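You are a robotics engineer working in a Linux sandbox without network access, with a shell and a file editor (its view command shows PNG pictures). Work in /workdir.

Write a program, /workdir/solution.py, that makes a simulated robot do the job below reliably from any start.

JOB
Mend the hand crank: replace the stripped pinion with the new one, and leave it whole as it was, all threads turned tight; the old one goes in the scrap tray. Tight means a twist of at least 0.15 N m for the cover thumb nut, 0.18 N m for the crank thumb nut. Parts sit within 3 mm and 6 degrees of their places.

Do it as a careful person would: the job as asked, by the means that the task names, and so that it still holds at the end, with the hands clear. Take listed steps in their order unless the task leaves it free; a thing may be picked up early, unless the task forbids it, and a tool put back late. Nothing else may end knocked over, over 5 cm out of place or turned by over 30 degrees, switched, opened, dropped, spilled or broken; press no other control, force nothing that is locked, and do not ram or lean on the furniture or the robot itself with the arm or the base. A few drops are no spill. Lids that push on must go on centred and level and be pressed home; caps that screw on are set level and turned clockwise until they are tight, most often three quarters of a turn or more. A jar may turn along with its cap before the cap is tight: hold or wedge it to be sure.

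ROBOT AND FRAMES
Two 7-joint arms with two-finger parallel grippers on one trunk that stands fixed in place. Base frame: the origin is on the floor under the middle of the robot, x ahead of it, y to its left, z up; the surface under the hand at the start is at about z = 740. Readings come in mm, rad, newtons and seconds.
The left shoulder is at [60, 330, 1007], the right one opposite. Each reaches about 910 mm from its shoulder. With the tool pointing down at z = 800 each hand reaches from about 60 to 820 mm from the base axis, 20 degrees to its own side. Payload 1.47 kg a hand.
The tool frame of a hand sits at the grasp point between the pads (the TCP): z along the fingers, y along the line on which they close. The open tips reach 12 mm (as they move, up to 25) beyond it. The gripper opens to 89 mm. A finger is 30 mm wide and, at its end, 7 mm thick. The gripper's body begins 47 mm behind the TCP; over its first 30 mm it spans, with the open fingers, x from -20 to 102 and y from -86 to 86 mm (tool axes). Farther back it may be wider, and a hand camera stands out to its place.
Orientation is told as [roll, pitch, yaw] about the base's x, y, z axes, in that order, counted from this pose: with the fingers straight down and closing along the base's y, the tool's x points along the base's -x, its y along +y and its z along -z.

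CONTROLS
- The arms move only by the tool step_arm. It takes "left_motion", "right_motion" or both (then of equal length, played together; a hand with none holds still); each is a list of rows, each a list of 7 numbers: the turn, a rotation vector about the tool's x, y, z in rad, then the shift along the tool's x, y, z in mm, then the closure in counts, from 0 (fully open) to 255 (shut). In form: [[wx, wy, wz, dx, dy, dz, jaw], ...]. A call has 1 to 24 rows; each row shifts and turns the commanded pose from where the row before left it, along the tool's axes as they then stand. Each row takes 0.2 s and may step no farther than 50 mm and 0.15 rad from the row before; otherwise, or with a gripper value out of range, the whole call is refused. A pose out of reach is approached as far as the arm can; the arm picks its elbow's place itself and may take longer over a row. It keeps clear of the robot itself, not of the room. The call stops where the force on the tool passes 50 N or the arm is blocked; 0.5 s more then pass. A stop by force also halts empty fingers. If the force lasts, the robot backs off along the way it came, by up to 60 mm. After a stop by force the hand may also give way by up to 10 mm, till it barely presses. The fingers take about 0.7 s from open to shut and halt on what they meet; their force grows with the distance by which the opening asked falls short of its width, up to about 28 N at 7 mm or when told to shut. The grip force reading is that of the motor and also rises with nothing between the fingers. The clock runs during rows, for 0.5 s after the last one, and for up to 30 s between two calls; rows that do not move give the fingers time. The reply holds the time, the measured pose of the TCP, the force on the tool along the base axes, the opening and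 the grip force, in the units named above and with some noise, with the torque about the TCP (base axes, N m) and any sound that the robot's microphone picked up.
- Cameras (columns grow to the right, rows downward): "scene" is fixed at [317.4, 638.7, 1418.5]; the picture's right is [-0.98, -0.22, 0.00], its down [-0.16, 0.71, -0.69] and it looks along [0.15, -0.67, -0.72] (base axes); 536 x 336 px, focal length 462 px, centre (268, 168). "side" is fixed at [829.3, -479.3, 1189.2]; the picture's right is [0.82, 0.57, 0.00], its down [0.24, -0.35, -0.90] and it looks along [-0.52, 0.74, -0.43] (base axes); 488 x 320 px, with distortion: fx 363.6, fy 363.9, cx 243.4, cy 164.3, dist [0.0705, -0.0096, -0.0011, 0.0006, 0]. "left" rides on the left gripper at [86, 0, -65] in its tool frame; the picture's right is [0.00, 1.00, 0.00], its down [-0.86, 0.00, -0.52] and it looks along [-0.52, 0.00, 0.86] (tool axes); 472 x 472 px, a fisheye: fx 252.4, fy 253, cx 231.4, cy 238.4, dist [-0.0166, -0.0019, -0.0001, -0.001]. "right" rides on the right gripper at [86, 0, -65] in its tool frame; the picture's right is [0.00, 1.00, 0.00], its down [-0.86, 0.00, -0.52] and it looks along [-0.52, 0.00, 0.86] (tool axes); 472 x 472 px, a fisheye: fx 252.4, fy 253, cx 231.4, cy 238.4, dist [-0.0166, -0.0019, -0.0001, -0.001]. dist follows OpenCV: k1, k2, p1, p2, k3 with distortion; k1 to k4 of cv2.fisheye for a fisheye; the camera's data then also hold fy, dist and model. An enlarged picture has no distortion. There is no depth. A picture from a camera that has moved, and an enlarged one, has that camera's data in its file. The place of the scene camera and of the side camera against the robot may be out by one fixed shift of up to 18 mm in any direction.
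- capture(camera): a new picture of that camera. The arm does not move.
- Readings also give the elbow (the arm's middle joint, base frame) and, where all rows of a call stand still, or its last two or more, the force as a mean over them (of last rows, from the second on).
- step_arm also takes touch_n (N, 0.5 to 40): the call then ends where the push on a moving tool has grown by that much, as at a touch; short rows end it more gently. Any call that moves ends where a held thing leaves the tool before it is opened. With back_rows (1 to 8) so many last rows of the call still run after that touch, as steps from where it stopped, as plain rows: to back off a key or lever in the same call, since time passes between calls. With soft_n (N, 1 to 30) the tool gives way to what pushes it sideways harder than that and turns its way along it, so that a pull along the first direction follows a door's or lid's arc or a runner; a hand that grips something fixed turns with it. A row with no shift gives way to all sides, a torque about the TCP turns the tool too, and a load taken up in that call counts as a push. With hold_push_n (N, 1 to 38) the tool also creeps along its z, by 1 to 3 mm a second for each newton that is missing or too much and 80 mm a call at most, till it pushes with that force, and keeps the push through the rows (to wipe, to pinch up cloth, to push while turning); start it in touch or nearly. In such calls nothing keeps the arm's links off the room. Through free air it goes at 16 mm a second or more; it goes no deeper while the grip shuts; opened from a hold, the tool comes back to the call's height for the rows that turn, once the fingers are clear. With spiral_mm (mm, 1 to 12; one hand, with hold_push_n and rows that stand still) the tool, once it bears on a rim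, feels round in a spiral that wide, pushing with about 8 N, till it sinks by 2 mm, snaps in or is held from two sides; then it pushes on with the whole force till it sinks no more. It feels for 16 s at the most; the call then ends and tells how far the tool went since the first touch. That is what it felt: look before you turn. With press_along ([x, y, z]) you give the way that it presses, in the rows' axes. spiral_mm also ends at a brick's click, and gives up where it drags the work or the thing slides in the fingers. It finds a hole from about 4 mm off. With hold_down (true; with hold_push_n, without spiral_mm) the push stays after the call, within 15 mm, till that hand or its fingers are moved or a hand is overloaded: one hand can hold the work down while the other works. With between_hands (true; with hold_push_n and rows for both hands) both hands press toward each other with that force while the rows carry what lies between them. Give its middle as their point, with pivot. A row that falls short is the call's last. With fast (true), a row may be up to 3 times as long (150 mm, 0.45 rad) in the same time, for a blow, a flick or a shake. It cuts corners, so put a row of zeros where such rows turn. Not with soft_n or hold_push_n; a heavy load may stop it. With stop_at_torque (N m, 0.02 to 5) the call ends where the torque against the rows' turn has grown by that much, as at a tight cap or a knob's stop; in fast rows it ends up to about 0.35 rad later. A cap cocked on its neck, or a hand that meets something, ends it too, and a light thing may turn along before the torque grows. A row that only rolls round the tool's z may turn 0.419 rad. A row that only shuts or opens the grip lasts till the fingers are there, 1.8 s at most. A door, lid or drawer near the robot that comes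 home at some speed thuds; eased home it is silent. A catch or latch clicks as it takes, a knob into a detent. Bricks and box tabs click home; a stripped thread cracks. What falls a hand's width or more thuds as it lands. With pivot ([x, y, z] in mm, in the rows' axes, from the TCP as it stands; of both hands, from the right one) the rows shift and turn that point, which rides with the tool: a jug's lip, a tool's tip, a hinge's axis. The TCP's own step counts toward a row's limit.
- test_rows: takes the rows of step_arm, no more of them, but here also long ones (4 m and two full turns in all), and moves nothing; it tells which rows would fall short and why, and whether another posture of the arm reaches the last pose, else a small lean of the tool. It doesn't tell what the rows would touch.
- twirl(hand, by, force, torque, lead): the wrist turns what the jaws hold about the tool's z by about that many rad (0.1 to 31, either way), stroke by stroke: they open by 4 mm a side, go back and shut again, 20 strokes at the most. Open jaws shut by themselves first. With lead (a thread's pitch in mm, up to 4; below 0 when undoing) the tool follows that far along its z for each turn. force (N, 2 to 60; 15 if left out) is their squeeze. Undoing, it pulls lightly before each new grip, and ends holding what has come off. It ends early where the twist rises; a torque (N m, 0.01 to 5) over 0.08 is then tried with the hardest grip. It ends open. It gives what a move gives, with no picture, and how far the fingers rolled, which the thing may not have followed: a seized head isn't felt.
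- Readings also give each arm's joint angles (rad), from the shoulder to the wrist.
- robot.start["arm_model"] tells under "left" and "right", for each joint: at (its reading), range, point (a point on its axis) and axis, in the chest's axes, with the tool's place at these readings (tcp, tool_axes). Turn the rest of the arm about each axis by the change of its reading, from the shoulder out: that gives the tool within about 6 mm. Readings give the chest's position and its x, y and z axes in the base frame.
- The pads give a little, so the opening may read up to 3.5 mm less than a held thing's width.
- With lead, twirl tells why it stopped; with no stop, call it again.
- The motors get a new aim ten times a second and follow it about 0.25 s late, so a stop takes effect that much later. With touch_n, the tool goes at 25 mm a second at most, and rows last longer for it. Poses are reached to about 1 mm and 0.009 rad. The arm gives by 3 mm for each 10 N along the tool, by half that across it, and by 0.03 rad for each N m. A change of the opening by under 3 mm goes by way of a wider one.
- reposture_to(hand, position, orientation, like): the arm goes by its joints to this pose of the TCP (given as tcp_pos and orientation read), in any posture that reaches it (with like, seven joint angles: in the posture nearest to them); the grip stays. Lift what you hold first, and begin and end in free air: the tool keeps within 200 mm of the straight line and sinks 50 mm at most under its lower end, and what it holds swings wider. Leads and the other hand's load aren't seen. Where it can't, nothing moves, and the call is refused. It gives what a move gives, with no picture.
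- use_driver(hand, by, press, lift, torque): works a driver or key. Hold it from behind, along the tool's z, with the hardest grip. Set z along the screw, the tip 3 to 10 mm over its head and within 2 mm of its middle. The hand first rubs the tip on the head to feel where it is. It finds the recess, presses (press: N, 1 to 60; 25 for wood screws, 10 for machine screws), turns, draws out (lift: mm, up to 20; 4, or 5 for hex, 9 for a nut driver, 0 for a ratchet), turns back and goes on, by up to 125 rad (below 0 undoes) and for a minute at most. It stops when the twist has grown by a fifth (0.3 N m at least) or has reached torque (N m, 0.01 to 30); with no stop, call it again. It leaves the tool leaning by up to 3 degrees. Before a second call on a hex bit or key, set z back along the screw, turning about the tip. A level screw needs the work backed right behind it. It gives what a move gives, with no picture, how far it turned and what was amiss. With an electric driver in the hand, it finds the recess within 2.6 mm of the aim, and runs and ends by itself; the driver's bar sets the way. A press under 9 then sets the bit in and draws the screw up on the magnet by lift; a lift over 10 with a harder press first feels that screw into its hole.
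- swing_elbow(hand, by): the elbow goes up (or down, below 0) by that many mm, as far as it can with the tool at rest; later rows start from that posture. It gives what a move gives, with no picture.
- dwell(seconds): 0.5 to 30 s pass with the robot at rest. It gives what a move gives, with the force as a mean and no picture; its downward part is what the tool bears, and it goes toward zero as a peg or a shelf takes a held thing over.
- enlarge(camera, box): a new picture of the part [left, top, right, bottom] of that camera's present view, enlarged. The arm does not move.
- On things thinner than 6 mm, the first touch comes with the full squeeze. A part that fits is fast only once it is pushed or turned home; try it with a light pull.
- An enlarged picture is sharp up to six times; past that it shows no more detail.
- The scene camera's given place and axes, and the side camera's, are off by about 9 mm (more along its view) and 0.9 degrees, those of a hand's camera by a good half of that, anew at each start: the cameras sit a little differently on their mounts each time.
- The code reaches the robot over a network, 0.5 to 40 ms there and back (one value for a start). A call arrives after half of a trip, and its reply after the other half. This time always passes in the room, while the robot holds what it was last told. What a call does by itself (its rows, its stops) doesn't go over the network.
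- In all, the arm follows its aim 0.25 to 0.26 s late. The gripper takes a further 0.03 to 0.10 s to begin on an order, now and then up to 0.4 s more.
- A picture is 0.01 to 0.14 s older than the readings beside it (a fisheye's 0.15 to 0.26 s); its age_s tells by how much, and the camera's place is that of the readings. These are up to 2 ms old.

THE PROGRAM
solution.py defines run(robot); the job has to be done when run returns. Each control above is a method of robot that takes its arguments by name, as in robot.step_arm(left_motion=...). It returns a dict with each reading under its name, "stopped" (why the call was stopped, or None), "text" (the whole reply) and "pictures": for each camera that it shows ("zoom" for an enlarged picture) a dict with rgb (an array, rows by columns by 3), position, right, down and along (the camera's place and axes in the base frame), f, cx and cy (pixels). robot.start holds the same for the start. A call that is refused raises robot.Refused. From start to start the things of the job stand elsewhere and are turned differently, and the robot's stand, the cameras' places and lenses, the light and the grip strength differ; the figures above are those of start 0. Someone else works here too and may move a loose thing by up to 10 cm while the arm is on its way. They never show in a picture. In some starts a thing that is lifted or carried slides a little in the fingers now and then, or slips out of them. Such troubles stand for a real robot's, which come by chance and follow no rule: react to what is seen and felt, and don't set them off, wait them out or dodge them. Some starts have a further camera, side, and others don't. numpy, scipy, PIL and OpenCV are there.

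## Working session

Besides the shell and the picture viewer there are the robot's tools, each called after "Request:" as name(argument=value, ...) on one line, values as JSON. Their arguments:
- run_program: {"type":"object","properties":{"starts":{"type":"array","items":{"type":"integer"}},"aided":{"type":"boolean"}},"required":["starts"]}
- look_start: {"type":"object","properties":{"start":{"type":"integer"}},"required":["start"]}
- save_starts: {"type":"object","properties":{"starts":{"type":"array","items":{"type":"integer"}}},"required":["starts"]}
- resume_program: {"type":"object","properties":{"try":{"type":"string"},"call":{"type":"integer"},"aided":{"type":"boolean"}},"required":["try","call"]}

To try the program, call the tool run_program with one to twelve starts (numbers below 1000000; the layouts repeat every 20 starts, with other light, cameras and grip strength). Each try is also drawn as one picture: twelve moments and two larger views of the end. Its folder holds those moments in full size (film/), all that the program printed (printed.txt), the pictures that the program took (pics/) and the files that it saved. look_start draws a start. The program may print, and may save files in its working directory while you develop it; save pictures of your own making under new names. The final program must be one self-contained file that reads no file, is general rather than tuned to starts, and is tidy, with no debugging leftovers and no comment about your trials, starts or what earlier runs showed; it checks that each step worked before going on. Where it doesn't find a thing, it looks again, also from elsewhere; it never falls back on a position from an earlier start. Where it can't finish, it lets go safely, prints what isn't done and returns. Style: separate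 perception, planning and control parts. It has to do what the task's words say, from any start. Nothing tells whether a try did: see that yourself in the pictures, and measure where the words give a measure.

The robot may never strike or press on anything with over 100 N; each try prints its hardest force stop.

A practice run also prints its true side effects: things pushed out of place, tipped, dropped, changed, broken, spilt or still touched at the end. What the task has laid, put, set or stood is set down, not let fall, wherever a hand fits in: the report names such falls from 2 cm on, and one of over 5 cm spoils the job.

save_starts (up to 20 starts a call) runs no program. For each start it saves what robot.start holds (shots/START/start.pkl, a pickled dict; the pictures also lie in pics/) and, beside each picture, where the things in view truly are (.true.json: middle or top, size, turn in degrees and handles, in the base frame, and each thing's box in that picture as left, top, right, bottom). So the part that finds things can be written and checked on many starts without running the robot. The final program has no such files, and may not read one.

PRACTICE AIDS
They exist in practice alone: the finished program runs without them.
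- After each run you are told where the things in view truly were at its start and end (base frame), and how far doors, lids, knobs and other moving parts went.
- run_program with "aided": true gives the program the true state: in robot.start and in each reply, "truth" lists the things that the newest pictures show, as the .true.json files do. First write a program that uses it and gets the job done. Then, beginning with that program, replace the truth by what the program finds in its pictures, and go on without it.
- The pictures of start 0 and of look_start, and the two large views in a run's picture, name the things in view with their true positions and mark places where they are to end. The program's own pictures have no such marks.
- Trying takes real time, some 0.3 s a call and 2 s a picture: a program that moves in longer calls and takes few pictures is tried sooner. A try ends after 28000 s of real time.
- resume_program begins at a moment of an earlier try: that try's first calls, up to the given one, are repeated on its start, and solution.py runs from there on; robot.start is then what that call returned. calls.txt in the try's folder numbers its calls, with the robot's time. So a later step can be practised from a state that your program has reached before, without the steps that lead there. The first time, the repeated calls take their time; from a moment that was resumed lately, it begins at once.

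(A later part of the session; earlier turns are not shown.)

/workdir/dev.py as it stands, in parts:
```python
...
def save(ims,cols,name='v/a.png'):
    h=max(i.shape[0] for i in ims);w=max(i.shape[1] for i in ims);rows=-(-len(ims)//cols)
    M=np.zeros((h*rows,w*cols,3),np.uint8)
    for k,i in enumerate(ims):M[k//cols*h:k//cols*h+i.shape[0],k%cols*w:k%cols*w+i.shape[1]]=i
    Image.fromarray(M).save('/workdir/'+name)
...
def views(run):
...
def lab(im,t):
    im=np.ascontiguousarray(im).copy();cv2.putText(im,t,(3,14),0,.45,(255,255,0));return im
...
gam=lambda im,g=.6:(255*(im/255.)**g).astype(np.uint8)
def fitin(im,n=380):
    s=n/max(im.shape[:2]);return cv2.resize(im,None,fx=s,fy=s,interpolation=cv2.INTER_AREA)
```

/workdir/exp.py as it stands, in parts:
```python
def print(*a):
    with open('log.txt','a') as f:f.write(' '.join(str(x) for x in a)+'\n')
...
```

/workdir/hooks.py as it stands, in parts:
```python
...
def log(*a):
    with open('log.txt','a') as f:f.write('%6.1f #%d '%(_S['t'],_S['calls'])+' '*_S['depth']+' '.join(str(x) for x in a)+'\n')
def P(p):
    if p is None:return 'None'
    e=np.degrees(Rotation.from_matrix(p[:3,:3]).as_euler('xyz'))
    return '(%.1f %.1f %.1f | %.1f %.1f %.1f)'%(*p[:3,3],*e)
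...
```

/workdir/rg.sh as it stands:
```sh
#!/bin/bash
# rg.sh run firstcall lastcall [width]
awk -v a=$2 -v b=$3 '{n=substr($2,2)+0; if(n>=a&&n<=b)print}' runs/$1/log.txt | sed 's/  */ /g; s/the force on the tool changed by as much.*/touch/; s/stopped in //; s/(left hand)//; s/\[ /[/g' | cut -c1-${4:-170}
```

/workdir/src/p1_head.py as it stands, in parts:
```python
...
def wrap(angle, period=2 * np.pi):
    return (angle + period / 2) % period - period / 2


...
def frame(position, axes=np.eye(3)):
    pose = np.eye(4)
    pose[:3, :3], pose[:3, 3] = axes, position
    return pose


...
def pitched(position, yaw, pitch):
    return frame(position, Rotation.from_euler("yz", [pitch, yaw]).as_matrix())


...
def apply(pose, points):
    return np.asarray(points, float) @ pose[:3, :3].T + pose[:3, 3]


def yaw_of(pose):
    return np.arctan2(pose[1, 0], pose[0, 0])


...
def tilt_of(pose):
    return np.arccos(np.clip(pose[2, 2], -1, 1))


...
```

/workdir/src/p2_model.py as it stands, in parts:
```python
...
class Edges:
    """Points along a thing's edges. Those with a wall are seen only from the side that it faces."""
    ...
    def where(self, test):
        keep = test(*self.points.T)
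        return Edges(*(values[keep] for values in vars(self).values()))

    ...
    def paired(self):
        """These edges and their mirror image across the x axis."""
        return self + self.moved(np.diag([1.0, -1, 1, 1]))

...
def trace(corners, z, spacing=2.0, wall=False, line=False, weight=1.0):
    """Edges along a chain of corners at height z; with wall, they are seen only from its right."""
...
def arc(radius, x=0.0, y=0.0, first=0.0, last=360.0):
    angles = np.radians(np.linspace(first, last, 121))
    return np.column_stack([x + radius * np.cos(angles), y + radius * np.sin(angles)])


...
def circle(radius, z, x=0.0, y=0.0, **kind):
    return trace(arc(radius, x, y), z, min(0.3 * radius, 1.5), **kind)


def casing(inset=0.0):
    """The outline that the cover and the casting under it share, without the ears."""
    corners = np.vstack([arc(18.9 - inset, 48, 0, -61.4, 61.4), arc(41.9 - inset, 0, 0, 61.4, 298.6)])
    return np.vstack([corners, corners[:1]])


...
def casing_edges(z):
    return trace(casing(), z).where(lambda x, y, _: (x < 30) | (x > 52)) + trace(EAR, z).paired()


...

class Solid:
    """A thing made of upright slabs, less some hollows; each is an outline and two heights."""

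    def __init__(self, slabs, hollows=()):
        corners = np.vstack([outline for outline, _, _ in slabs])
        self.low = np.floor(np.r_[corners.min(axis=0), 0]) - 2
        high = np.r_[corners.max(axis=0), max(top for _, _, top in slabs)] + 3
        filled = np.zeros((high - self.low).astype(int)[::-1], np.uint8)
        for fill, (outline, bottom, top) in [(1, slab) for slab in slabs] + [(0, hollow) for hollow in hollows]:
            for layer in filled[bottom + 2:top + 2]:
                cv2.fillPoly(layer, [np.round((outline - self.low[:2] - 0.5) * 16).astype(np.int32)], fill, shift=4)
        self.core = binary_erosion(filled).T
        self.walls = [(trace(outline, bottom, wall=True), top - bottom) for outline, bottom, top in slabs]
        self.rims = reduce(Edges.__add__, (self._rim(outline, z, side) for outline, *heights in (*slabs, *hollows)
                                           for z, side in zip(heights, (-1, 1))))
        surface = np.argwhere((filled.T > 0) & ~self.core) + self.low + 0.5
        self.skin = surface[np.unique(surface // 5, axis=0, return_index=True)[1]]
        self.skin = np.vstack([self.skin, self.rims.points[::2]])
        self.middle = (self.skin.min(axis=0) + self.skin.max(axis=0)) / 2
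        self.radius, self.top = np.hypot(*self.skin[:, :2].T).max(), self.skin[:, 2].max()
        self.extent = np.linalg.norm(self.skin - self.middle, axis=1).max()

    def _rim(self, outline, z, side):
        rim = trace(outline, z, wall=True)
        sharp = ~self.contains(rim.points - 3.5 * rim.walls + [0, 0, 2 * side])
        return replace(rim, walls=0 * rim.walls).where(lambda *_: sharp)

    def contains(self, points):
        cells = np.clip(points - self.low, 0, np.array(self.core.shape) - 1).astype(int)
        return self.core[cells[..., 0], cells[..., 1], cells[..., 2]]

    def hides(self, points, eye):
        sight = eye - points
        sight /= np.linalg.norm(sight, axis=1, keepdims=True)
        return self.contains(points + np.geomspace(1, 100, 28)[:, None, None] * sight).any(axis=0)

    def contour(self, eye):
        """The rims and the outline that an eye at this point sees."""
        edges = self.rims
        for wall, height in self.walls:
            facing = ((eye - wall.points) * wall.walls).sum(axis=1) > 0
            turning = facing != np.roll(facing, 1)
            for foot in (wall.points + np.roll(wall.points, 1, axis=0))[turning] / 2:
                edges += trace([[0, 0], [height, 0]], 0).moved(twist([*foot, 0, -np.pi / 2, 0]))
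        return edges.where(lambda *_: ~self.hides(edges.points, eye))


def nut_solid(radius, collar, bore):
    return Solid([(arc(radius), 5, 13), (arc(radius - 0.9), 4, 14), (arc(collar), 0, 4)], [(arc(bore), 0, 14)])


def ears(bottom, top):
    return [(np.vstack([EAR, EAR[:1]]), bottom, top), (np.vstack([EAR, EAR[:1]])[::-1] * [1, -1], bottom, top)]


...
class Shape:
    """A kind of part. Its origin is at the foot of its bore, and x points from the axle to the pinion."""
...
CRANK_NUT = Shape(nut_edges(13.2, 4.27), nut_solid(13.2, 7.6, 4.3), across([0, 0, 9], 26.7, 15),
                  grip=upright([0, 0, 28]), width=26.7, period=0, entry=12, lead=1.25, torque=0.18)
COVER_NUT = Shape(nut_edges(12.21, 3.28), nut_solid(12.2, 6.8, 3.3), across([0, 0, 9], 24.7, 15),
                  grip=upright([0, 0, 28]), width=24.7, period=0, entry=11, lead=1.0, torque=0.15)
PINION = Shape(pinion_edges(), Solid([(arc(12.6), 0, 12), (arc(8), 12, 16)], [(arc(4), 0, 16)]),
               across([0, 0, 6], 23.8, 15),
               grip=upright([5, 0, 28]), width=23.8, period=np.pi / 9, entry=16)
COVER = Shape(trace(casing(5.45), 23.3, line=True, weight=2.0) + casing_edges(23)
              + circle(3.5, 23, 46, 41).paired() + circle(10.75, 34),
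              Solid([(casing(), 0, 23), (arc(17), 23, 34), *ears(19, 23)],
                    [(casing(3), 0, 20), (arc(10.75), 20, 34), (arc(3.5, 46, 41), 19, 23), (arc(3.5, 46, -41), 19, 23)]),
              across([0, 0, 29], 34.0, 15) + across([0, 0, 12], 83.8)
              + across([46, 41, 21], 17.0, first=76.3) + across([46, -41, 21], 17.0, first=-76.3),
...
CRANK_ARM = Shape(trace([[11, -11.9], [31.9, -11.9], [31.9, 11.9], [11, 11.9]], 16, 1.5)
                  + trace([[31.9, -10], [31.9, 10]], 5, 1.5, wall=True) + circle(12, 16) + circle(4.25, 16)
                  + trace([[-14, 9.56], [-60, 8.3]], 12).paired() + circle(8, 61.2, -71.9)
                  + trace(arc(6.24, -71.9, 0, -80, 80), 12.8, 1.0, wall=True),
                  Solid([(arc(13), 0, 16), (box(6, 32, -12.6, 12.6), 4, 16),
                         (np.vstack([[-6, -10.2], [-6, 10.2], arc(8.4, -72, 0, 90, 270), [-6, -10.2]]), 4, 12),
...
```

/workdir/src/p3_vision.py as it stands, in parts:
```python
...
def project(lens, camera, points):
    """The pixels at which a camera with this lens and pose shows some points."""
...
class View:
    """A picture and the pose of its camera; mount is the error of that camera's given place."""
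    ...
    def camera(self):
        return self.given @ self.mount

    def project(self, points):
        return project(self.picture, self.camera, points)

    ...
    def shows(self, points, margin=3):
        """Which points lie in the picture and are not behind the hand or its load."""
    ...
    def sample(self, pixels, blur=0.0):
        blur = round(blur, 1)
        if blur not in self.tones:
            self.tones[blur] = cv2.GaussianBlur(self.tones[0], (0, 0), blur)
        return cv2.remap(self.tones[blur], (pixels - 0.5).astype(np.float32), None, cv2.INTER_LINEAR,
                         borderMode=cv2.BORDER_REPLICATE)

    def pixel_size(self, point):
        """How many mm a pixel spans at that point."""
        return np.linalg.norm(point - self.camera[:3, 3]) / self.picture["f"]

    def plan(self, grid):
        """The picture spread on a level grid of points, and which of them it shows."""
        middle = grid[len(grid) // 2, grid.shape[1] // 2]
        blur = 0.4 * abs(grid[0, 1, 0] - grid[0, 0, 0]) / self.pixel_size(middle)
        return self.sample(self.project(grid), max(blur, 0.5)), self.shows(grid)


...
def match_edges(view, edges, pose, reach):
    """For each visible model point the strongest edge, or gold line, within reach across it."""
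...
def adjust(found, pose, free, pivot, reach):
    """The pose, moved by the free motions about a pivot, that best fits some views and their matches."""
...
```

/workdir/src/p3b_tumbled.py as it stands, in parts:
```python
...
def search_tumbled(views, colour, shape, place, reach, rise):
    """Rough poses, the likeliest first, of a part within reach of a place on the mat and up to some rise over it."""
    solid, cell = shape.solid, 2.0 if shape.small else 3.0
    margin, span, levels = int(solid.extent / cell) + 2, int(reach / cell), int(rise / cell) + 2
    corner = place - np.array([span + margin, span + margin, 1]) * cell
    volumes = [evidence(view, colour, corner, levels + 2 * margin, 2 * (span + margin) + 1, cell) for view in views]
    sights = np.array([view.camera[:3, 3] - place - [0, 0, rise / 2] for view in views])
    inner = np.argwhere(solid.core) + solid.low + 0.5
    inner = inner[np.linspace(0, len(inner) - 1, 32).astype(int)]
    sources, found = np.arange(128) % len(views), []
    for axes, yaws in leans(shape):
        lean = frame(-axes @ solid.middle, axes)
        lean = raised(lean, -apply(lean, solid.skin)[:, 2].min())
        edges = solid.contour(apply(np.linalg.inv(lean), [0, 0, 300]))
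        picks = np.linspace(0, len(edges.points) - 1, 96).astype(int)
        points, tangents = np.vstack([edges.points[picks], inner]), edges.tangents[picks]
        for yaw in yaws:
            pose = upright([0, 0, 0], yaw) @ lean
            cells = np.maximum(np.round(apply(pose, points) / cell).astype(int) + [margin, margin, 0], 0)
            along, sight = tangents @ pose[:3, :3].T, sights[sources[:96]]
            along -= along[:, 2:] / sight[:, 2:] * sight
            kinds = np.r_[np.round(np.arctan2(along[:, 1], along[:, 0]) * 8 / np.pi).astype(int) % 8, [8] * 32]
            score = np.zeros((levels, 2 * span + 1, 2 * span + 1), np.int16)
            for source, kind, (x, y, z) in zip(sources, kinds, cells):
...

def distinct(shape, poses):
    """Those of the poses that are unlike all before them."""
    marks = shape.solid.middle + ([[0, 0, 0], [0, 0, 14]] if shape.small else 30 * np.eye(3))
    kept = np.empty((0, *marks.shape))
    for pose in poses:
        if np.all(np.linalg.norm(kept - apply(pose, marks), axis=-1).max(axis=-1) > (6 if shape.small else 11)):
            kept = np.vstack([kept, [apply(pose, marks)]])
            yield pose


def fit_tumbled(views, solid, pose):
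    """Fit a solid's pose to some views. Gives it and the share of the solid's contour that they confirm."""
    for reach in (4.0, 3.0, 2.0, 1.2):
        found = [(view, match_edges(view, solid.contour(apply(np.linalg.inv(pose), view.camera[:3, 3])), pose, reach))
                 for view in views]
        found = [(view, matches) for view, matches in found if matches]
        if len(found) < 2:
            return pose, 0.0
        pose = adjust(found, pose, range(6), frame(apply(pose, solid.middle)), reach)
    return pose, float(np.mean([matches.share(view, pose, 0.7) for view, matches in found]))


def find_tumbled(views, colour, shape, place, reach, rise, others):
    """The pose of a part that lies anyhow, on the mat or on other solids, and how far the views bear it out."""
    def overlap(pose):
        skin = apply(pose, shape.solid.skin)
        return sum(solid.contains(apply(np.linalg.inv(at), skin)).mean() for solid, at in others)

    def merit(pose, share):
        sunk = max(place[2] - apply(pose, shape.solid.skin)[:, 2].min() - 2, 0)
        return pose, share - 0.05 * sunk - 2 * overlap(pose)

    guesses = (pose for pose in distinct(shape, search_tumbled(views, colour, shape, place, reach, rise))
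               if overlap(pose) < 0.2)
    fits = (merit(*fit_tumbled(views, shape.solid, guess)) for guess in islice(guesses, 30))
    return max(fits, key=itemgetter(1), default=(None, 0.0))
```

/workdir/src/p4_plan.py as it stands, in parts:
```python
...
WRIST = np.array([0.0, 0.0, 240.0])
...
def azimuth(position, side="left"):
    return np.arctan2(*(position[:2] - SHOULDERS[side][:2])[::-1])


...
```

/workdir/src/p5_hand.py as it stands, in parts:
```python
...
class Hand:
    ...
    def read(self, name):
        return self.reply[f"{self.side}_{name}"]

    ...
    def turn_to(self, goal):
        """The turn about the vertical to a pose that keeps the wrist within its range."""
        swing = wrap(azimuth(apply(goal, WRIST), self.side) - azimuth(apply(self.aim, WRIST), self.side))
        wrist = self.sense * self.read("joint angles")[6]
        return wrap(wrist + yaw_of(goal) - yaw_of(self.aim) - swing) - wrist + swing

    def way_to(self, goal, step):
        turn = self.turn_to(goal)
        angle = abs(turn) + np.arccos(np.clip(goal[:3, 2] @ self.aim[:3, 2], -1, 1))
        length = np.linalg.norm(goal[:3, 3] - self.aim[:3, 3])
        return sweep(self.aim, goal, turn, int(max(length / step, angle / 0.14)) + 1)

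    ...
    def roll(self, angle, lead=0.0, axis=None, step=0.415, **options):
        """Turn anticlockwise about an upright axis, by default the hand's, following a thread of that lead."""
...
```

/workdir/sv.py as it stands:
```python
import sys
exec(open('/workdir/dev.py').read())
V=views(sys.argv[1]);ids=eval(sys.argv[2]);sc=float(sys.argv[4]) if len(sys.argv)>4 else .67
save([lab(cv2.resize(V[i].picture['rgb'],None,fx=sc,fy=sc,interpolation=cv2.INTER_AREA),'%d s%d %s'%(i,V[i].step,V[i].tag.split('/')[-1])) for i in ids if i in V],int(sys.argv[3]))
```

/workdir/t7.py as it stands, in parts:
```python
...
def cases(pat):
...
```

```bash
cd /workdir && python3 - <<'E'
exec(open('/workdir/dev.py').read())
ims=[]
for r,ids in(('026_start44',(102,103,104,105)),('026_start45',(139,140,141,142)),('026_start54',(43,44,45,46)),('026_start46',(97,98,99,100))):
    V=views(r)
    if r.endswith('45'):ids=[i for i,v in V.items() if v.step==5 and v.tag.endswith('locate')][:4]
    ims+=[lab(gam(fitin(V[i].picture['rgb'],340)),r[-2:]+' %d'%i) for i in ids]
save(ims,4)
E
```

```text
(no output)
```

View /workdir/v/a.png

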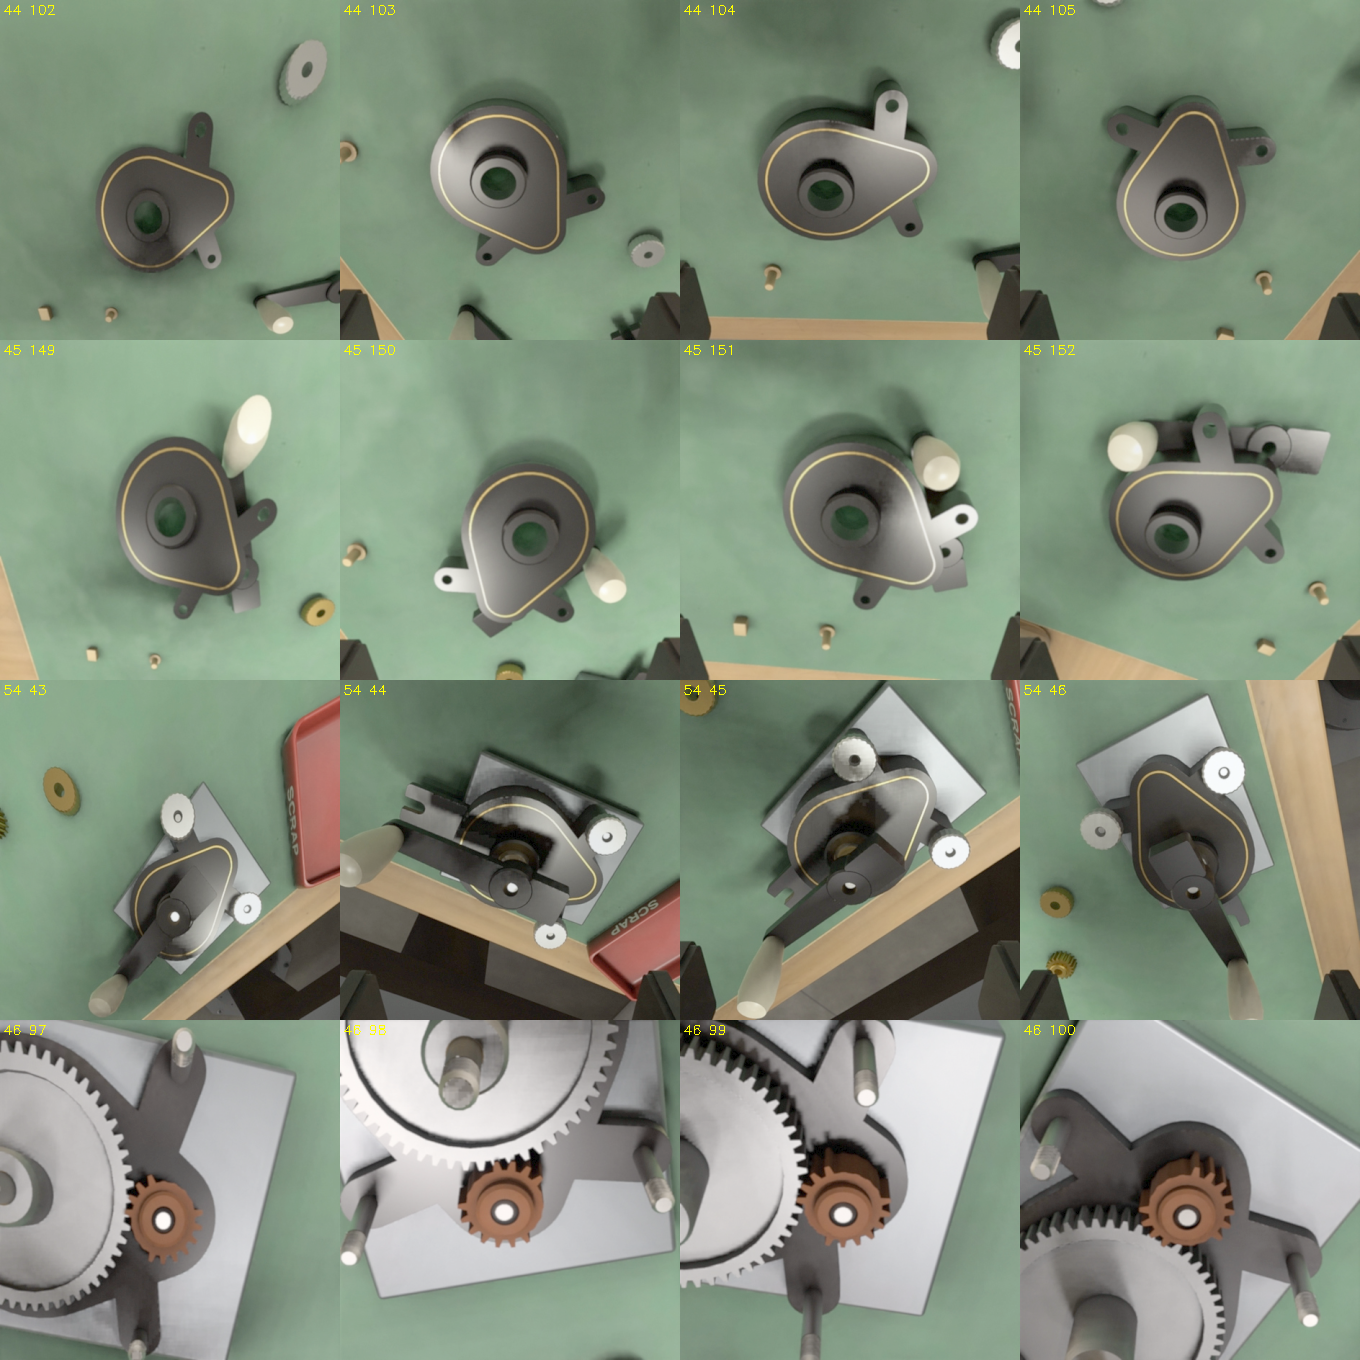

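```bash
cd /workdir && ./rg.sh 026_start48 163 180 175 | grep -v "< refine"; ./rg.sh 026_start45 404 421 175 | grep -v "< refine\|touch=4.0" | head -24; python3 sv.py 026_start48 "[27,28,31,34,35]" 5 .7
```

```text
 218.8 #163 < find_tumbled v27 CRANK_ARM [569. 226. 752.] R33 H3 = [(560.0 184.5 764.3 | -87.1 -3.8 -69.8) 0.69]
 218.8 #163 > rescue crank arm []
 244.1 #164 . r1 [569.6, 221.7, 898.9] [-0. -0. 1.74] F [0.9, 0.6, -0.5] T -0.01 w 31.9 j [0.4 0.2 -0.2 -1.2] 
 247.0 #165 . r11 [574.2, 270.4, 827.7] [-0.07 -0.05 0.36] F [0.3, -0.1, -0.4] T 0.01 w 31.9 j [0.2 0.3 -0.1 -2.8] 
 247.8 #166 . r1 [573.9, 270.5, 820.3] [-0.07 -0.05 0.36] F [0.2, -0.1, -1.2] T 0.02 w 31.9 j [0.2 0.3 -0.1 -2.8] 
 248.5 #167 . r1 touch=4.0 [573.9, 270.3, 820.5] [-0.07 -0.05 0.35] F [0.3, -0.3, -0.5] T 0.02 w 31.9 j [0.2 0.3 -0.1 -2.8] 
 250.3 #168 . r4 touch=4.0 [574.9, 269.1, 787.8] [-0.07 -0.05 0.35] F [0.4, -0.4, -0.3] T -0.01 w 31.9 j [0.2 0.4 -0.1 -2.8] 
 252.0 #169 . r6 touch=3.0 [575.4, 266.6, 780.2] [-0.07 -0.05 0.35] F [0.9, 0.7, -0.1] T 0.01 w 31.9 j [0.2 0.4 -0.1 -2.8] 
 253.1 #170 . r1 [575.4, 266.7, 780.4] [-0.07 -0.05 0.35] F [0.3, -0.1, 0.6] T 0.01 w 20.6 j [0.2 0.4 -0.1 -2.8] 
 253.1 #170 > lift crank arm (560.5 183.2 764.4 | -87.1 -3.8 -69.8) 31 12
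 255.8 #171 . r11 touch=12 [574.8, 267.4, 811.2] [-0.07 -0.05 0.36] F [0.2, -0.2, -0.9] T 0.0 w 20.6 j [0.2 0.3 -0.1 -2.8] 
 255.8 #171 < lift = True
 255.8 #171 > park 
 255.8 #171 < parking CRANK_ARM (43.7 72.1 -18.8 | -90.0 0.1 90.1) 20.60 (575.0 267.5 811.4 = [[522. 389.72 751.7 ] -2.00]
 255.8 #171 > set_down [522. 389.72 751.7 ] -2.00
 258.1 #172 . r8 [482.2, 420.5, 811.5] [0. 0. 1.14] F [0.2, -0.1, -0.8] T -0.01 w 20.6 j [0.1 0.1 -0.3 -2.3] 
 259.1 #173 < check_hold = False
 260.4 #174 . r3 touch=4.0 [482.9, 421.3, 789.9] [0. 0. 1.14] F [-0.2, 0.3, -1.3] T 0.0 w 20.6 j [0.1 0.2 -0.3 -2.3] 
 263.0 #175 . r15 touch=3.0 [484.2, 421.5, 782.3] [-0. 0. 1.14] F [0.5, -0.2, -1.1] T 0.0 w 20.6 j [0.1 0.2 -0.3 -2.3] STOP row 10 : touch
 263.9 #176 . r1 [484.5, 421.6, 782.6] [-0. 0. 1.15] F [0.1, 1.0, -0.1] T 0.01 w 28.9 j [0.1 0.2 -0.3 -2.3] 
 264.9 #178 < fit_gripped v31 CRANK_ARM (531.3 351.6 752.5 | 0.0 -4.3 -24.7) = [(538.5 360.8 749.6 | 3.2 -4.3 -25.4) 0.43]
 276.6 #179 . r4 touch=10 [484.4, 421.7, 806.0] [-0. 0. 1.15] F [0.2, -0.3, -0.4] T -0.02 w 28.9 j [0.1 0.2 -0.4 -2.3] 
 276.6 #179 !! set_down Lost the crank arm is not seen to stand in recover/rescue/park/set_down
 276.6 #179 > stand_back 
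 278.7 #180 . r6 touch=10 [484.3, 421.8, 845.6] [-0. 0. 1.15] F [-0.8, -0.2, 0.1] T -0.03 w 28.9 j [0.1 0.1 -0.4 -2.2] 
 995.4 #404 < find_tumbled v89 CRANK_ARM [595. 98. 752.] R32 H47 = [(658.9 77.9 809.1 | 73.5 -16.0 -83.7) 0.26]
 995.4 #404 > rescue crank arm []
1027.3 #405 . r1 [594.9, 94.1, 921.2] [-0. 0. 1.54] F [0.1, -0.1, 0.1] T 0.01 w 31.8 j [-2.3 -0.5 2.6 -1.4] 
1033.3 #406 . r24 [549.1, 244.0, 854.7] [-0. -0.41 -1.88] F [-1.0, -0.5, 0.3] T 0.03 w 31.8 j [-2.3 -0.5 2.1 0.7] 
1036.6 #407 . r10 [530.1, 306.9, 825.4] [-0.01 -0.58 -0.68] F [-0.7, 0.6, -0.2] T -0.02 w 31.8 j [-2. -0.3 2. 1.2] 
1038.2 #408 . r1 [530.4, 306.6, 822.5] [-0.01 -0.58 -0.68] F [-0.4, 0.1, -0.1] T -0.03 w 31.8 j [-2. -0.3 2. 1.2] 
1044.7 #411 . r6 touch=3.0 [531.4, 306.3, 781.8] [-0. -0.58 -0.68] F [0.2, 0.3, -0.1] T -0.03 w 31.8 j [-2.1 -0.5 2.1 1. ] 
1046.5 #412 . r1 [531.3, 306.7, 781.9] [-0. -0.58 -0.68] F [-0.2, -0.5, 0.0] T -0.02 w 19.9 j [-2.1 -0.5 2.1 1. ] 
1046.5 #412 > lift crank arm (532.4 216.2 778.4 | 88.1 -15.3 -128.5) 31 12
1050.0 #413 . r11 touch=12 [530.1, 307.8, 813.1] [-0. -0.58 -0.68] F [-0.1, 0.4, -0.1] T -0.02 w 19.9 j [-2. -0.4 2. 1.1] 
1050.0 #413 < lift = True
1050.0 #413 > park 
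1050.0 #413 < parking CRANK_ARM (-46.1 69.7 -34.9 | 53.8 -12.4 98.7) 19.90 (530.7 307.0 812. = [[504. 328. 752.] 1.68]
1050.0 #413 > set_down [504. 328. 752.] 1.68
1052.0 #414 . r1 [530.5, 307.3, 825.5] [-0. -0.58 -0.68] F [-0.6, -0.1, -1.3] T 0.0 w 19.9 j [-2. -0.3 2. 1.2] 
1056.6 #415 . r16 [550.0, 325.7, 837.2] [0. 0.94 -1.45] F [0.1, -0.5, -0.6] T 0.04 w 19.9 j [-1.8 -1.2 1.9 1.8] 
1058.5 #417 < fit_gripped v93 CRANK_ARM (480.9 318.6 779.0 | 1.2 -0.3 -158.4) = [(481.8 318.0 779.0 | 0.1 0.3 -158.2) 0.95]
1058.5 #417 < check_hold = True
1064.7 #419 . r8 touch=3.0 [550.1, 327.9, 810.7] [-0. 0.91 -1.46] F [-0.2, -0.1, 0.3] T 0.03 w 19.9 j [-1.8 -1.2 1.9 1.8] STOP row 8 : touch
1066.4 #420 . r1 [550.1, 327.8, 810.7] [0.01 0.91 -1.45] F [0.2, 0.2, 0.2] T 0.02 w 29.1 j [-1.8 -1.2 1.9 1.8] 
```

View /workdir/v/a.png

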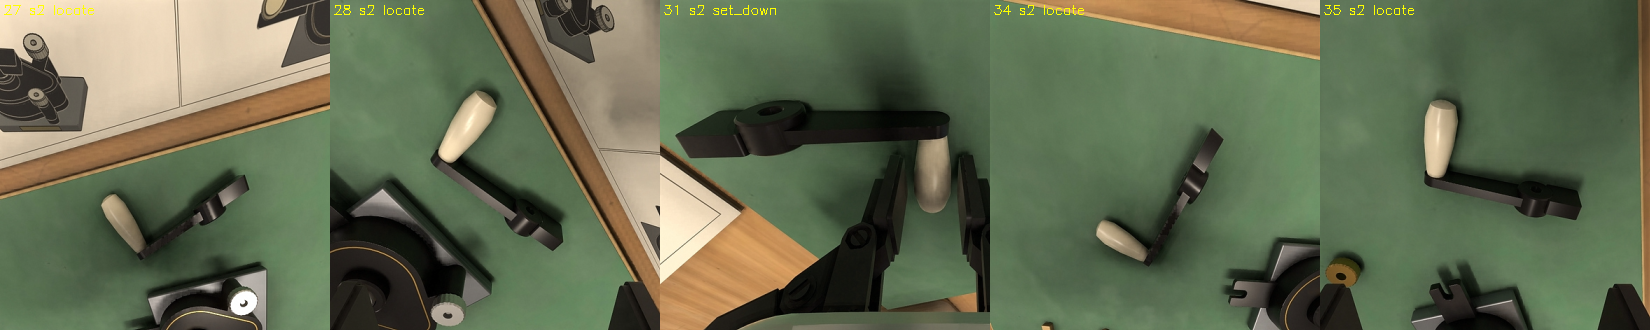

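```bash
cd /workdir && ./rg.sh 026_start45 208 214 260 | grep -v "< refine"; grep -h -A5 "> straighten" runs/026*/log.txt | grep "reposture\|REFUSED" | sed 's/  */ /g' | cut -d' ' -f4- | sed 's/.* j /j /' | cut -c1-120 | sort | uniq -c | sort -rn | head -20; grep -h -m1 "reposture" runs/026*/log.txt | sed 's/.* j /j /' | cut -c1-60
```

```text
 308.1 #208 . r1 [520.7, 206.7, 881.1] [0.04 0.32 -0.69] F [0.6, 0.1, 0.4] T -0.01 w 35.5 j [-2.8 -1. 3. -0.4] 
 309.0 #209 . r15 [522.5, 207.0, 883.5] [0.06 0.3 -0.58] F [0.0, 0.2, -0.7] T 0.02 w 35.5 j [-2.8 -1. 3. -0.3] left hand out of reach, approached as far as the arm can: row 2 (row 2: joint 3, 5 at its end (1 is at the shoulder); short by 6.0 mm and 0.14 rad)
 309.0 #209 > straighten 
 309.8 #210 . r1 [522.6, 207.7, 902.2] [0.07 0.31 -0.58] F [-0.4, 0.2, -0.5] T 0.0 w 35.5 j [-2.8 -0.9 3. -0.3] 
 313.5 #211 . r21 [512.1, 194.5, 977.0] [0. 0.13 -2.41] F [-0.1, 0.0, 0.6] T -0.03 w 35.5 j [-2.7 -0.5 3.1 -2. ] left hand out of reach, approached as far as the arm can: row 16 (row 16: joint 3, 5 at its end (1 is at the shoulder); short by 6.0 mm and 0.14 ra
 318.4 #212 . reposture_to [469.8, 310.6, 1006.8] [0. -0. 3.14] F [0.1, 0.2, -0.4] T 0.0 w 35.5 j [0. -0.2 0. 0. ] 
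 322.1 #213 . r16 [562.4, 182.6, 918.1] [0. 0. 1.01] F [0.2, 0.4, -0.1] T -0.01 w 35.5 j [0.2 0.2 0.1 -1.8] 
 322.9 #214 . r1 [562.1, 183.3, 912.6] [0. -0. 1.01] F [0.0, 0.6, -0.9] T 0.0 w 35.5 j [0.2 0.2 0.1 -1.8] 
      9 j [ 0. -0.2 0. 0. ] 
      3 j [ 0. -0.2 0. 0.1] 
      2 j [ 0.1 -0.2 -0. 0.1] 
      1 j [ 0.1 -0.2 -0. 0. ] 
      1 j [ 0. -0.2 -0. 0. ] 
j [ 0.1 -0.2 -0.   0.1]  
j [ 0.1 -0.2 -0.   0. ]  
j [ 0.  -0.2  0.   0. ]  
j [ 0.  -0.2  0.   0. ]  
j [ 0.1 -0.2 -0.   0.1]  
j [ 0.1 -0.2 -0.   0.1]  
j [ 0.1 -0.2 -0.   0.1]  
j [ 0.1 -0.2 -0.   0.1]  
j [ 0.  -0.2  0.   0. ]  
j [ 0.1 -0.2 -0.   0. ]  
j [ 0.1 -0.2 -0.1  0.1]  
j [ 0.  -0.2  0.   0. ]  
```

```bash
cd /workdir && python3 - <<'E'
p='src/p2_model.py';s=open(p).read()
a=s.index('class Solid:');b=s.index('def nut_solid')
s=s[:a]+'''class Solid:
    """A thing made of upright slabs, less some hollows; each is an outline and two heights. Marks are lines on it."""

    def __init__(self, slabs, hollows=(), marks=()):
        corners = np.vstack([outline for outline, _, _ in slabs])
        self.low = np.floor(np.r_[corners.min(axis=0), 0]) - 2
        high = np.r_[corners.max(axis=0), max(top for _, _, top in slabs)] + 3
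        filled = np.zeros((high - self.low).astype(int)[::-1], np.uint8)
        for fill, (outline, bottom, top) in [(1, slab) for slab in slabs] + [(0, hollow) for hollow in hollows]:
            for layer in filled[bottom + 2:top + 2]:
                cv2.fillPoly(layer, [np.round((outline - self.low[:2] - 0.5) * 16).astype(np.int32)], fill, shift=4)
        self.core = binary_erosion(filled).T
        rims = [self._rim(outline, z, side) for outline, *heights in (*slabs, *hollows)
                for z, side in zip(heights, (-1, 1))]
        self.rims = reduce(Edges.__add__, (*rims, *marks))
        self.sides = np.concatenate([self._side(outline, z) for outline, bottom, top in slabs
                                     for z in range(bottom + 1, top, 2)], axis=1)
        inside, surface = (np.argwhere(cells) + self.low + 0.5 for cells in (self.core, (filled.T > 0) & ~self.core))
        self.inner = inside[np.random.default_rng(0).choice(len(inside), 256)]
        self.skin = np.vstack([surface[np.unique(surface // 5, axis=0, return_index=True)[1]], self.rims.points[::2]])
        self.middle = (self.skin.min(axis=0) + self.skin.max(axis=0)) / 2
        self.radius, self.top = np.hypot(*self.skin[:, :2].T).max(), self.skin[:, 2].max()
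        self.extent = np.linalg.norm(self.skin - self.middle, axis=1).max()

    def _rim(self, outline, z, side):
        rim = trace(outline, z, wall=True)
        sharp = ~self.contains(rim.points - 3.5 * rim.walls + [0, 0, 2 * side])
        return replace(rim, walls=0 * rim.walls).where(lambda *_: sharp)

    @staticmethod
    def _side(outline, z):
        """Points round an outline, with the ways that the wall faces before and after each."""
        ring = trace(outline, z, wall=True)
        return (ring.points + np.roll(ring.points, 1, axis=0)) / 2, np.roll(ring.walls, 1, axis=0), ring.walls

    def contains(self, points):
        cells = np.clip(points - self.low, 0, np.array(self.core.shape) - 1).astype(int)
        return self.core[cells[..., 0], cells[..., 1], cells[..., 2]]

    def hides(self, points, eye):
        sight = eye - points
        sight /= np.linalg.norm(sight, axis=1, keepdims=True)
        return self.contains(points + np.geomspace(1, 100, 28)[:, None, None] * sight).any(axis=0)

    def contour(self, eye):
        """The rims and the outline that an eye at this point sees."""
        before, after = ((eye - self.sides[0]) * self.sides[1:]).sum(axis=-1) > 0
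        points = self.sides[0][before != after]
        ones = np.ones(len(points))
        edges = self.rims + Edges(points, np.outer(ones, [0, 0, 1]), 0 * points, ones < 0, ones)
        return edges.where(lambda *_: ~self.hides(edges.points, eye))


'''+s[b:]
s=s.replace('''COVER = Shape(trace(casing(5.45), 23.3, line=True, weight=2.0) + casing_edges(23)
              + circle(3.5, 23, 46, 41).paired() + circle(10.75, 34),
              Solid([(casing(), 0, 23), (arc(17), 23, 34), *ears(19, 23)],
                    [(casing(3), 0, 20), (arc(10.75), 20, 34), (arc(3.5, 46, 41), 19, 23), (arc(3.5, 46, -41), 19, 23)]),
''','''GOLD_LINE = trace(casing(5.45), 23.3, line=True, weight=2.0)
COVER = Shape(GOLD_LINE + casing_edges(23) + circle(3.5, 23, 46, 41).paired() + circle(10.75, 34),
              Solid([(casing(), 0, 23), (arc(17), 23, 34), *ears(19, 23)],
                    [(casing(3), 0, 20), (arc(10.75), 20, 34), *((arc(3.5, 46, y), 19, 23) for y in (41, -41))],
                    [GOLD_LINE]),
''')
open(p,'w').write(s)
p='src/p3_vision.py';s=open(p).read()
s=s.replace('''        blur = 0.4 * abs(grid[0, 1, 0] - grid[0, 0, 0]) / self.pixel_size(middle)
        return self.sample(self.project(grid), max(blur, 0.5)), self.shows(grid)''','''        blur = 0.4 * abs(grid[0, 1, 0] - grid[0, 0, 0]) / self.pixel_size(middle)
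        blur = 1.4 ** np.clip(round(np.log(blur) / np.log(1.4)), -2, 5)
        return self.sample(self.project(grid), blur), self.shows(grid)''')
open(p,'w').write(s)
p='src/p5_hand.py';s=open(p).read()
a=s.index('        swing = wrap(azimuth(apply(goal, WRIST)');b=s.index('    def way_to')
s=s[:a]+'''        start, end = (azimuth(apply(pose, WRIST), self.side) for pose in (self.aim, goal))
        return wrap(yaw_of(goal) - end) - wrap(yaw_of(self.aim) - start) + wrap(end - start)

'''+s[b:]
open(p,'w').write(s)
E
python3 - <<'E'
import sys
sys.argv=['x'];__name__='m'
exec(open('/workdir/t7.py').read())
import collections
out=[]
for pat in('024*','025*','026*'):
  for c in cases(pat):
    for v in c['vs']:
        v.tones={}; 
    c['vs']=[dict(picture=dict(v.picture,rgb=cv2.imencode('.png',v.picture['rgb'])[1]),mount=v.mount,hand=v.hand,opening=v.opening,id=v.d['id'],colour=v.d['colour']) for v in c['vs']]
    g=globals();c['others']=[([k for k,v in g.items() if k.isupper() and (v is s or isinstance(v,Shape) and v.solid is s)][0],p) for s,p in c['others']]
    c.pop('truth',0);c.pop('last',0)
    os.makedirs('/workdir/cases',exist_ok=True)
    pickle.dump(c,open('/workdir/cases/%s_%s_%03d.pkl'%(c['run'][:3],c['run'][9:],c['vs'][0]['id']),'wb'));out.append((c['part'],c['t'] is not None))
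print(collections.Counter(out));print(c['t'], [x for x in [c] if 0])
E
du -sh cases
```

```text
Counter({('gear cover', False): 60, ('stripped pinion', False): 37, ('crank arm', False): 29, ('cover thumb nut', True): 21, ('cover thumb nut', False): 18, ('crank thumb nut', True): 17, ('gear cover', True): 12, ('crank arm', True): 9, ('stripped pinion', True): 4, ('new pinion', True): 1, ('crank thumb nut', False): 1})
{'name': 'crank arm', 'centre': [488.0, 293.0, 857.0], 'size': [114.0, 26.0, 63.0], 'yaw': -109.0, 'tilt': 9, 'foot_top_z': [817.0, 897.0]} []
180M	cases
```

```bash
cd /workdir && python3 - <<'E'
p='src/p3b_tumbled.py';s=open(p).read()
s=s.replace('''    inner = np.argwhere(solid.core) + solid.low + 0.5
    inner = inner[np.linspace(0, len(inner) - 1, 32).astype(int)]
''','').replace("np.vstack([edges.points[picks], inner])","np.vstack([edges.points[picks], solid.inner[:32]])")
a=s.index('def distinct');
s=s[:a]+'''def distinct(shape, poses):
    """Those of the poses that are unlike all before them."""
    marks = shape.solid.middle + ([[0, 0, 0], [0, 0, 14]] if shape.small else 45 * np.eye(3))
    kept = np.empty((0, *marks.shape))
    for pose in poses:
        if np.all(np.linalg.norm(kept - apply(pose, marks), axis=-1).max(axis=-1) > (6 if shape.small else 12)):
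            kept = np.vstack([kept, [apply(pose, marks)]])
            yield pose


def fit_tumbled(views, solid, pose, reaches):
    """Fit a solid's pose to some views. Gives it and the share of the solid's contour that they confirm."""
    for reach in reaches:
        found = [(view, match_edges(view, solid.contour(apply(np.linalg.inv(pose), view.camera[:3, 3])), pose, reach))
                 for view in views]
        found = [(view, matches) for view, matches in found if matches]
        if len(found) < 2:
            return pose, 0.0
        pose = adjust(found, pose, range(6), frame(apply(pose, solid.middle)), reach)
    return pose, float(np.mean([matches.share(view, pose, 0.7) for view, matches in found]))


def find_tumbled(views, colour, shape, place, reach, rise, others):
    """The pose of a part that lies anyhow, on the mat or on other solids, and how far the views bear it out."""
    def overlap(pose):
        inner = apply(pose, shape.solid.inner)
        return sum(solid.contains(apply(np.linalg.inv(at), inner)).mean() for solid, at in others)

    def fit(guess, reaches):
        pose, share = fit_tumbled(views, shape.solid, guess, reaches)
        sunk = max(place[2] - apply(pose, shape.solid.skin)[:, 2].min() - 2, 0)
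        return pose, share - 0.05 * sunk - 2 * overlap(pose)

    guesses = (pose for pose in distinct(shape, search_tumbled(views, colour, shape, place, reach, rise))
               if overlap(pose) < 0.25)
    rough = sorted((fit(guess, (4.0, 3.0, 2.0)) for guess in islice(guesses, 40)), key=itemgetter(1))
    return max((fit(pose, (4.0, 3.0, 2.0, 2.0, 1.2)) for pose, _ in rough[-6:]), key=itemgetter(1), default=(None, 0.0))
'''
open(p,'w').write(s)
E
cat > t13.py <<'E'
import sys,time,os,resource
os.environ['OMP_NUM_THREADS']=os.environ['OPENBLAS_NUM_THREADS']='1'
exec(open('/workdir/dev.py').read());cv2.setNumThreads(1)
SH={'crank thumb nut':CRANK_NUT,'cover thumb nut':COVER_NUT,'crank arm':CRANK_ARM,'gear cover':COVER,'stripped pinion':PINION,'new pinion':PINION}
def load(f):
    c=pickle.load(open(f,'rb'));g=globals();c['name']=os.path.basename(f)[:-4];c['shape']=SH[c['part']];c['colour']=c['vs'][0]['colour']
    c['others']=[(getattr(g[n],'solid',g[n]),p) for n,p in c['others']];return c
def vs(c):return [View(dict(v['picture'],rgb=cv2.imdecode(v['picture']['rgb'],1)),v['mount'],v['hand'],v['opening']) for v in c['vs']]
def err(c,p):
    t=c['t']
    if not t or p is None:return 'none'
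    return 'z%.0f tilt %.0f/%.0f dyaw %.0f err %s'%(t['centre'][2]-c['place'][2],t.get('tilt') or 0,np.degrees(tilt_of(p)),0 if c['shape'].small else np.degrees(wrap(yaw_of(p)-np.radians(t['yaw']))),(apply(p,c['shape'].solid.middle)-t['centre']).round(0))
def thumb(c,V,p,k=1,n=220):
    sh=c['shape'];v=V[k];s=3;im=cv2.resize(gam(v.picture['rgb']),None,fx=s,fy=s)
    for q in v.project(apply(p,sh.solid.contour(apply(np.linalg.inv(p),v.camera[:3,3])).points)):cv2.circle(im,tuple((q*s).astype(int)),2,(255,0,255),-1)
    q=(v.project(apply(p,sh.solid.middle))*s).astype(int);h=int(s*(26 if sh.small else 80)/v.pixel_size(p[:3,3]))
    im=cv2.copyMakeBorder(im,h,h,h,h,0);q=np.clip(q,0,np.array(im.shape[1::-1])-2*h-1)
    return lab(fitin(im[q[1]:q[1]+2*h,q[0]:q[0]+2*h],n),c['name'])
def one(f):
    c=load(f);V=vs(c);t0=time.time();p,m=find_tumbled(V,c['colour'],c['shape'],c['place'],c['reach'],c['rise'],c['others'])
    print(c['name'],c['part'][:9],'R%.0f H%.0f'%(c['reach'],c['rise']),'m=%.2f'%m,err(c,p),'%.0fs %dM'%(time.time()-t0,resource.getrusage(0).ru_maxrss//1024),flush=True)
    return None if p is None else thumb(c,V,p)
if __name__=='__main__':
    from multiprocessing import Pool
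    flt=eval('lambda c:'+sys.argv[2]);fs=[f for f in sorted(glob.glob('/workdir/cases/'+sys.argv[1])) if flt(load(f))]
    with Pool(2) as P:ims=[i for i in P.map(one,fs,1) if i is not None]
    save(ims,7)
E
python3 t13.py '*' "c['t'] and c['shape'].period and c['reach']<60" | sort
```

```text
024_26_027 crank arm R33 H3 m=0.66 z13 tilt 87/88 dyaw 0 err [ 0.  2. -2.] 16s 180M
024_27_027 crank arm R33 H3 m=0.68 z30 tilt 4/4 dyaw -0 err [ 1.  1. -1.] 17s 182M
024_27_061 gear cove R33 H3 m=0.78 z17 tilt 0/0 dyaw -0 err [-1.  0.  0.] 23s 180M
024_27_067 stripped  R18 H3 m=0.77 z12 tilt 90/89 dyaw 0 err [ 0. -0. -0.] 5s 182M
024_27_073 new pinio R18 H3 m=0.74 z12 tilt 90/97 dyaw 0 err [-1.  0. -1.] 4s 182M
025_31_116 gear cove R33 H3 m=0.79 z17 tilt 0/0 dyaw 0 err [-0. -0. -0.] 23s 182M
026_40_079 gear cove R32 H88 m=0.76 z41 tilt 0/0 dyaw 0 err [-0. -0. -0.] 38s 221M
026_42_069 gear cove R33 H3 m=0.79 z28 tilt 14/14 dyaw -0 err [-0. -1. -1.] 23s 182M
026_42_150 crank arm R32 H88 m=0.71 z104 tilt 7/7 dyaw -0 err [ 0. -2. -0.] 35s 229M
026_43_086 stripped  R32 H42 m=0.58 z34 tilt 0/21 dyaw 0 err [ 1. -1.  1.] 7s 221M
026_44_102 gear cove R33 H3 m=0.81 z17 tilt 0/0 dyaw 1 err [-0. -0.  0.] 26s 221M
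026_44_156 gear cove R33 H3 m=0.81 z17 tilt 0/0 dyaw 0 err [-0. -0. -0.] 20s 229M
026_44_165 gear cove R33 H3 m=0.81 z17 tilt 0/0 dyaw -0 err [-1.  0.  0.] 20s 221M
026_44_219 gear cove R33 H3 m=0.81 z17 tilt 0/0 dyaw -0 err [-1.  0.  0.] 18s 229M
026_45_041 crank arm R33 H3 m=0.56 z22 tilt 87/88 dyaw 0 err [-0. -1. -1.] 17s 221M
026_45_149 gear cove R33 H3 m=0.78 z25 tilt 9/9 dyaw 0 err [-0.  0.  0.] 15s 229M
026_45_203 gear cove R33 H3 m=0.78 z25 tilt 9/9 dyaw 0 err [-0.  0.  0.] 14s 221M
026_46_097 stripped  R32 H42 m=0.59 z34 tilt 0/7 dyaw 0 err [ 1.  1. -1.] 6s 229M
026_46_171 stripped  R32 H42 m=0.61 z34 tilt 0/10 dyaw 0 err [-0.  1. -0.] 7s 221M
026_47_077 gear cove R33 H3 m=0.79 z28 tilt 13/13 dyaw -0 err [ 0. -1.  0.] 20s 229M
026_48_027 crank arm R33 H3 m=0.70 z13 tilt 87/87 dyaw 0 err [-0. -2. -1.] 17s 221M
026_48_034 crank arm R33 H3 m=0.63 z13 tilt 87/88 dyaw 1 err [-0. -2. -2.] 17s 221M
026_53_085 gear cove R33 H3 m=0.80 z17 tilt 0/0 dyaw 0 err [ 0. -1. -0.] 22s 229M
026_54_043 crank arm R32 H88 m=0.54 z104 tilt 7/165 dyaw -0 err [ -4.  -8. -45.] 30s 230M
026_54_055 crank arm R32 H47 m=0.57 z104 tilt 7/172 dyaw -0 err [ -2.  -6. -45.] 25s 229M
026_55_035 crank arm R32 H88 m=0.60 z105 tilt 9/162 dyaw 0 err [ -9.  -7. -46.] 33s 230M
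```

```bash
cd /workdir && cat > t14.py <<'E'
__name__='m'
exec(open('/workdir/t13.py').read())
ims=[]
for n,g in(('026_48_027',pitched([560,184.5,764.3],0,0)@frame([0,0,0],Rotation.from_euler('xyz',[-87.1,-3.8,-69.8],degrees=True).as_matrix())),('026_48_034',frame([529,350,764],Rotation.from_euler('xyz',[-88,-4,-25.5],degrees=True).as_matrix())),('026_54_043',frame([390,38,826],Rotation.from_euler('xyz',[0,-7,-85.4],degrees=True).as_matrix()))):
    c=load('/workdir/cases/%s.pkl'%n);V=vs(c);p,m=fit_tumbled(V,c['shape'].solid,g,(4,3,2,2,1.2));print(n,PP(p),m,err(c,p))
    ims+=[thumb(c,V,p,k,470) for k in (1,2,3)]
save(ims,3)
E
python3 t14.py
```

```text
026_48_027 (560.02 184.50 764.11 | -86.8 -3.9 -69.7) 0.6819534204965068 z13 tilt 87/87 dyaw 0 err [-0. -2. -1.]
026_48_034 (529.68 350.82 764.23 | -88.0 -4.3 -25.4) 0.6321163403531083 z13 tilt 87/88 dyaw 1 err [-0. -2. -2.]
026_54_043 (390.46 36.88 828.61 | 0.1 -8.5 -85.1) 0.6643213429854651 z104 tilt 7/8 dyaw -0 err [ 0. -0. -0.]
```

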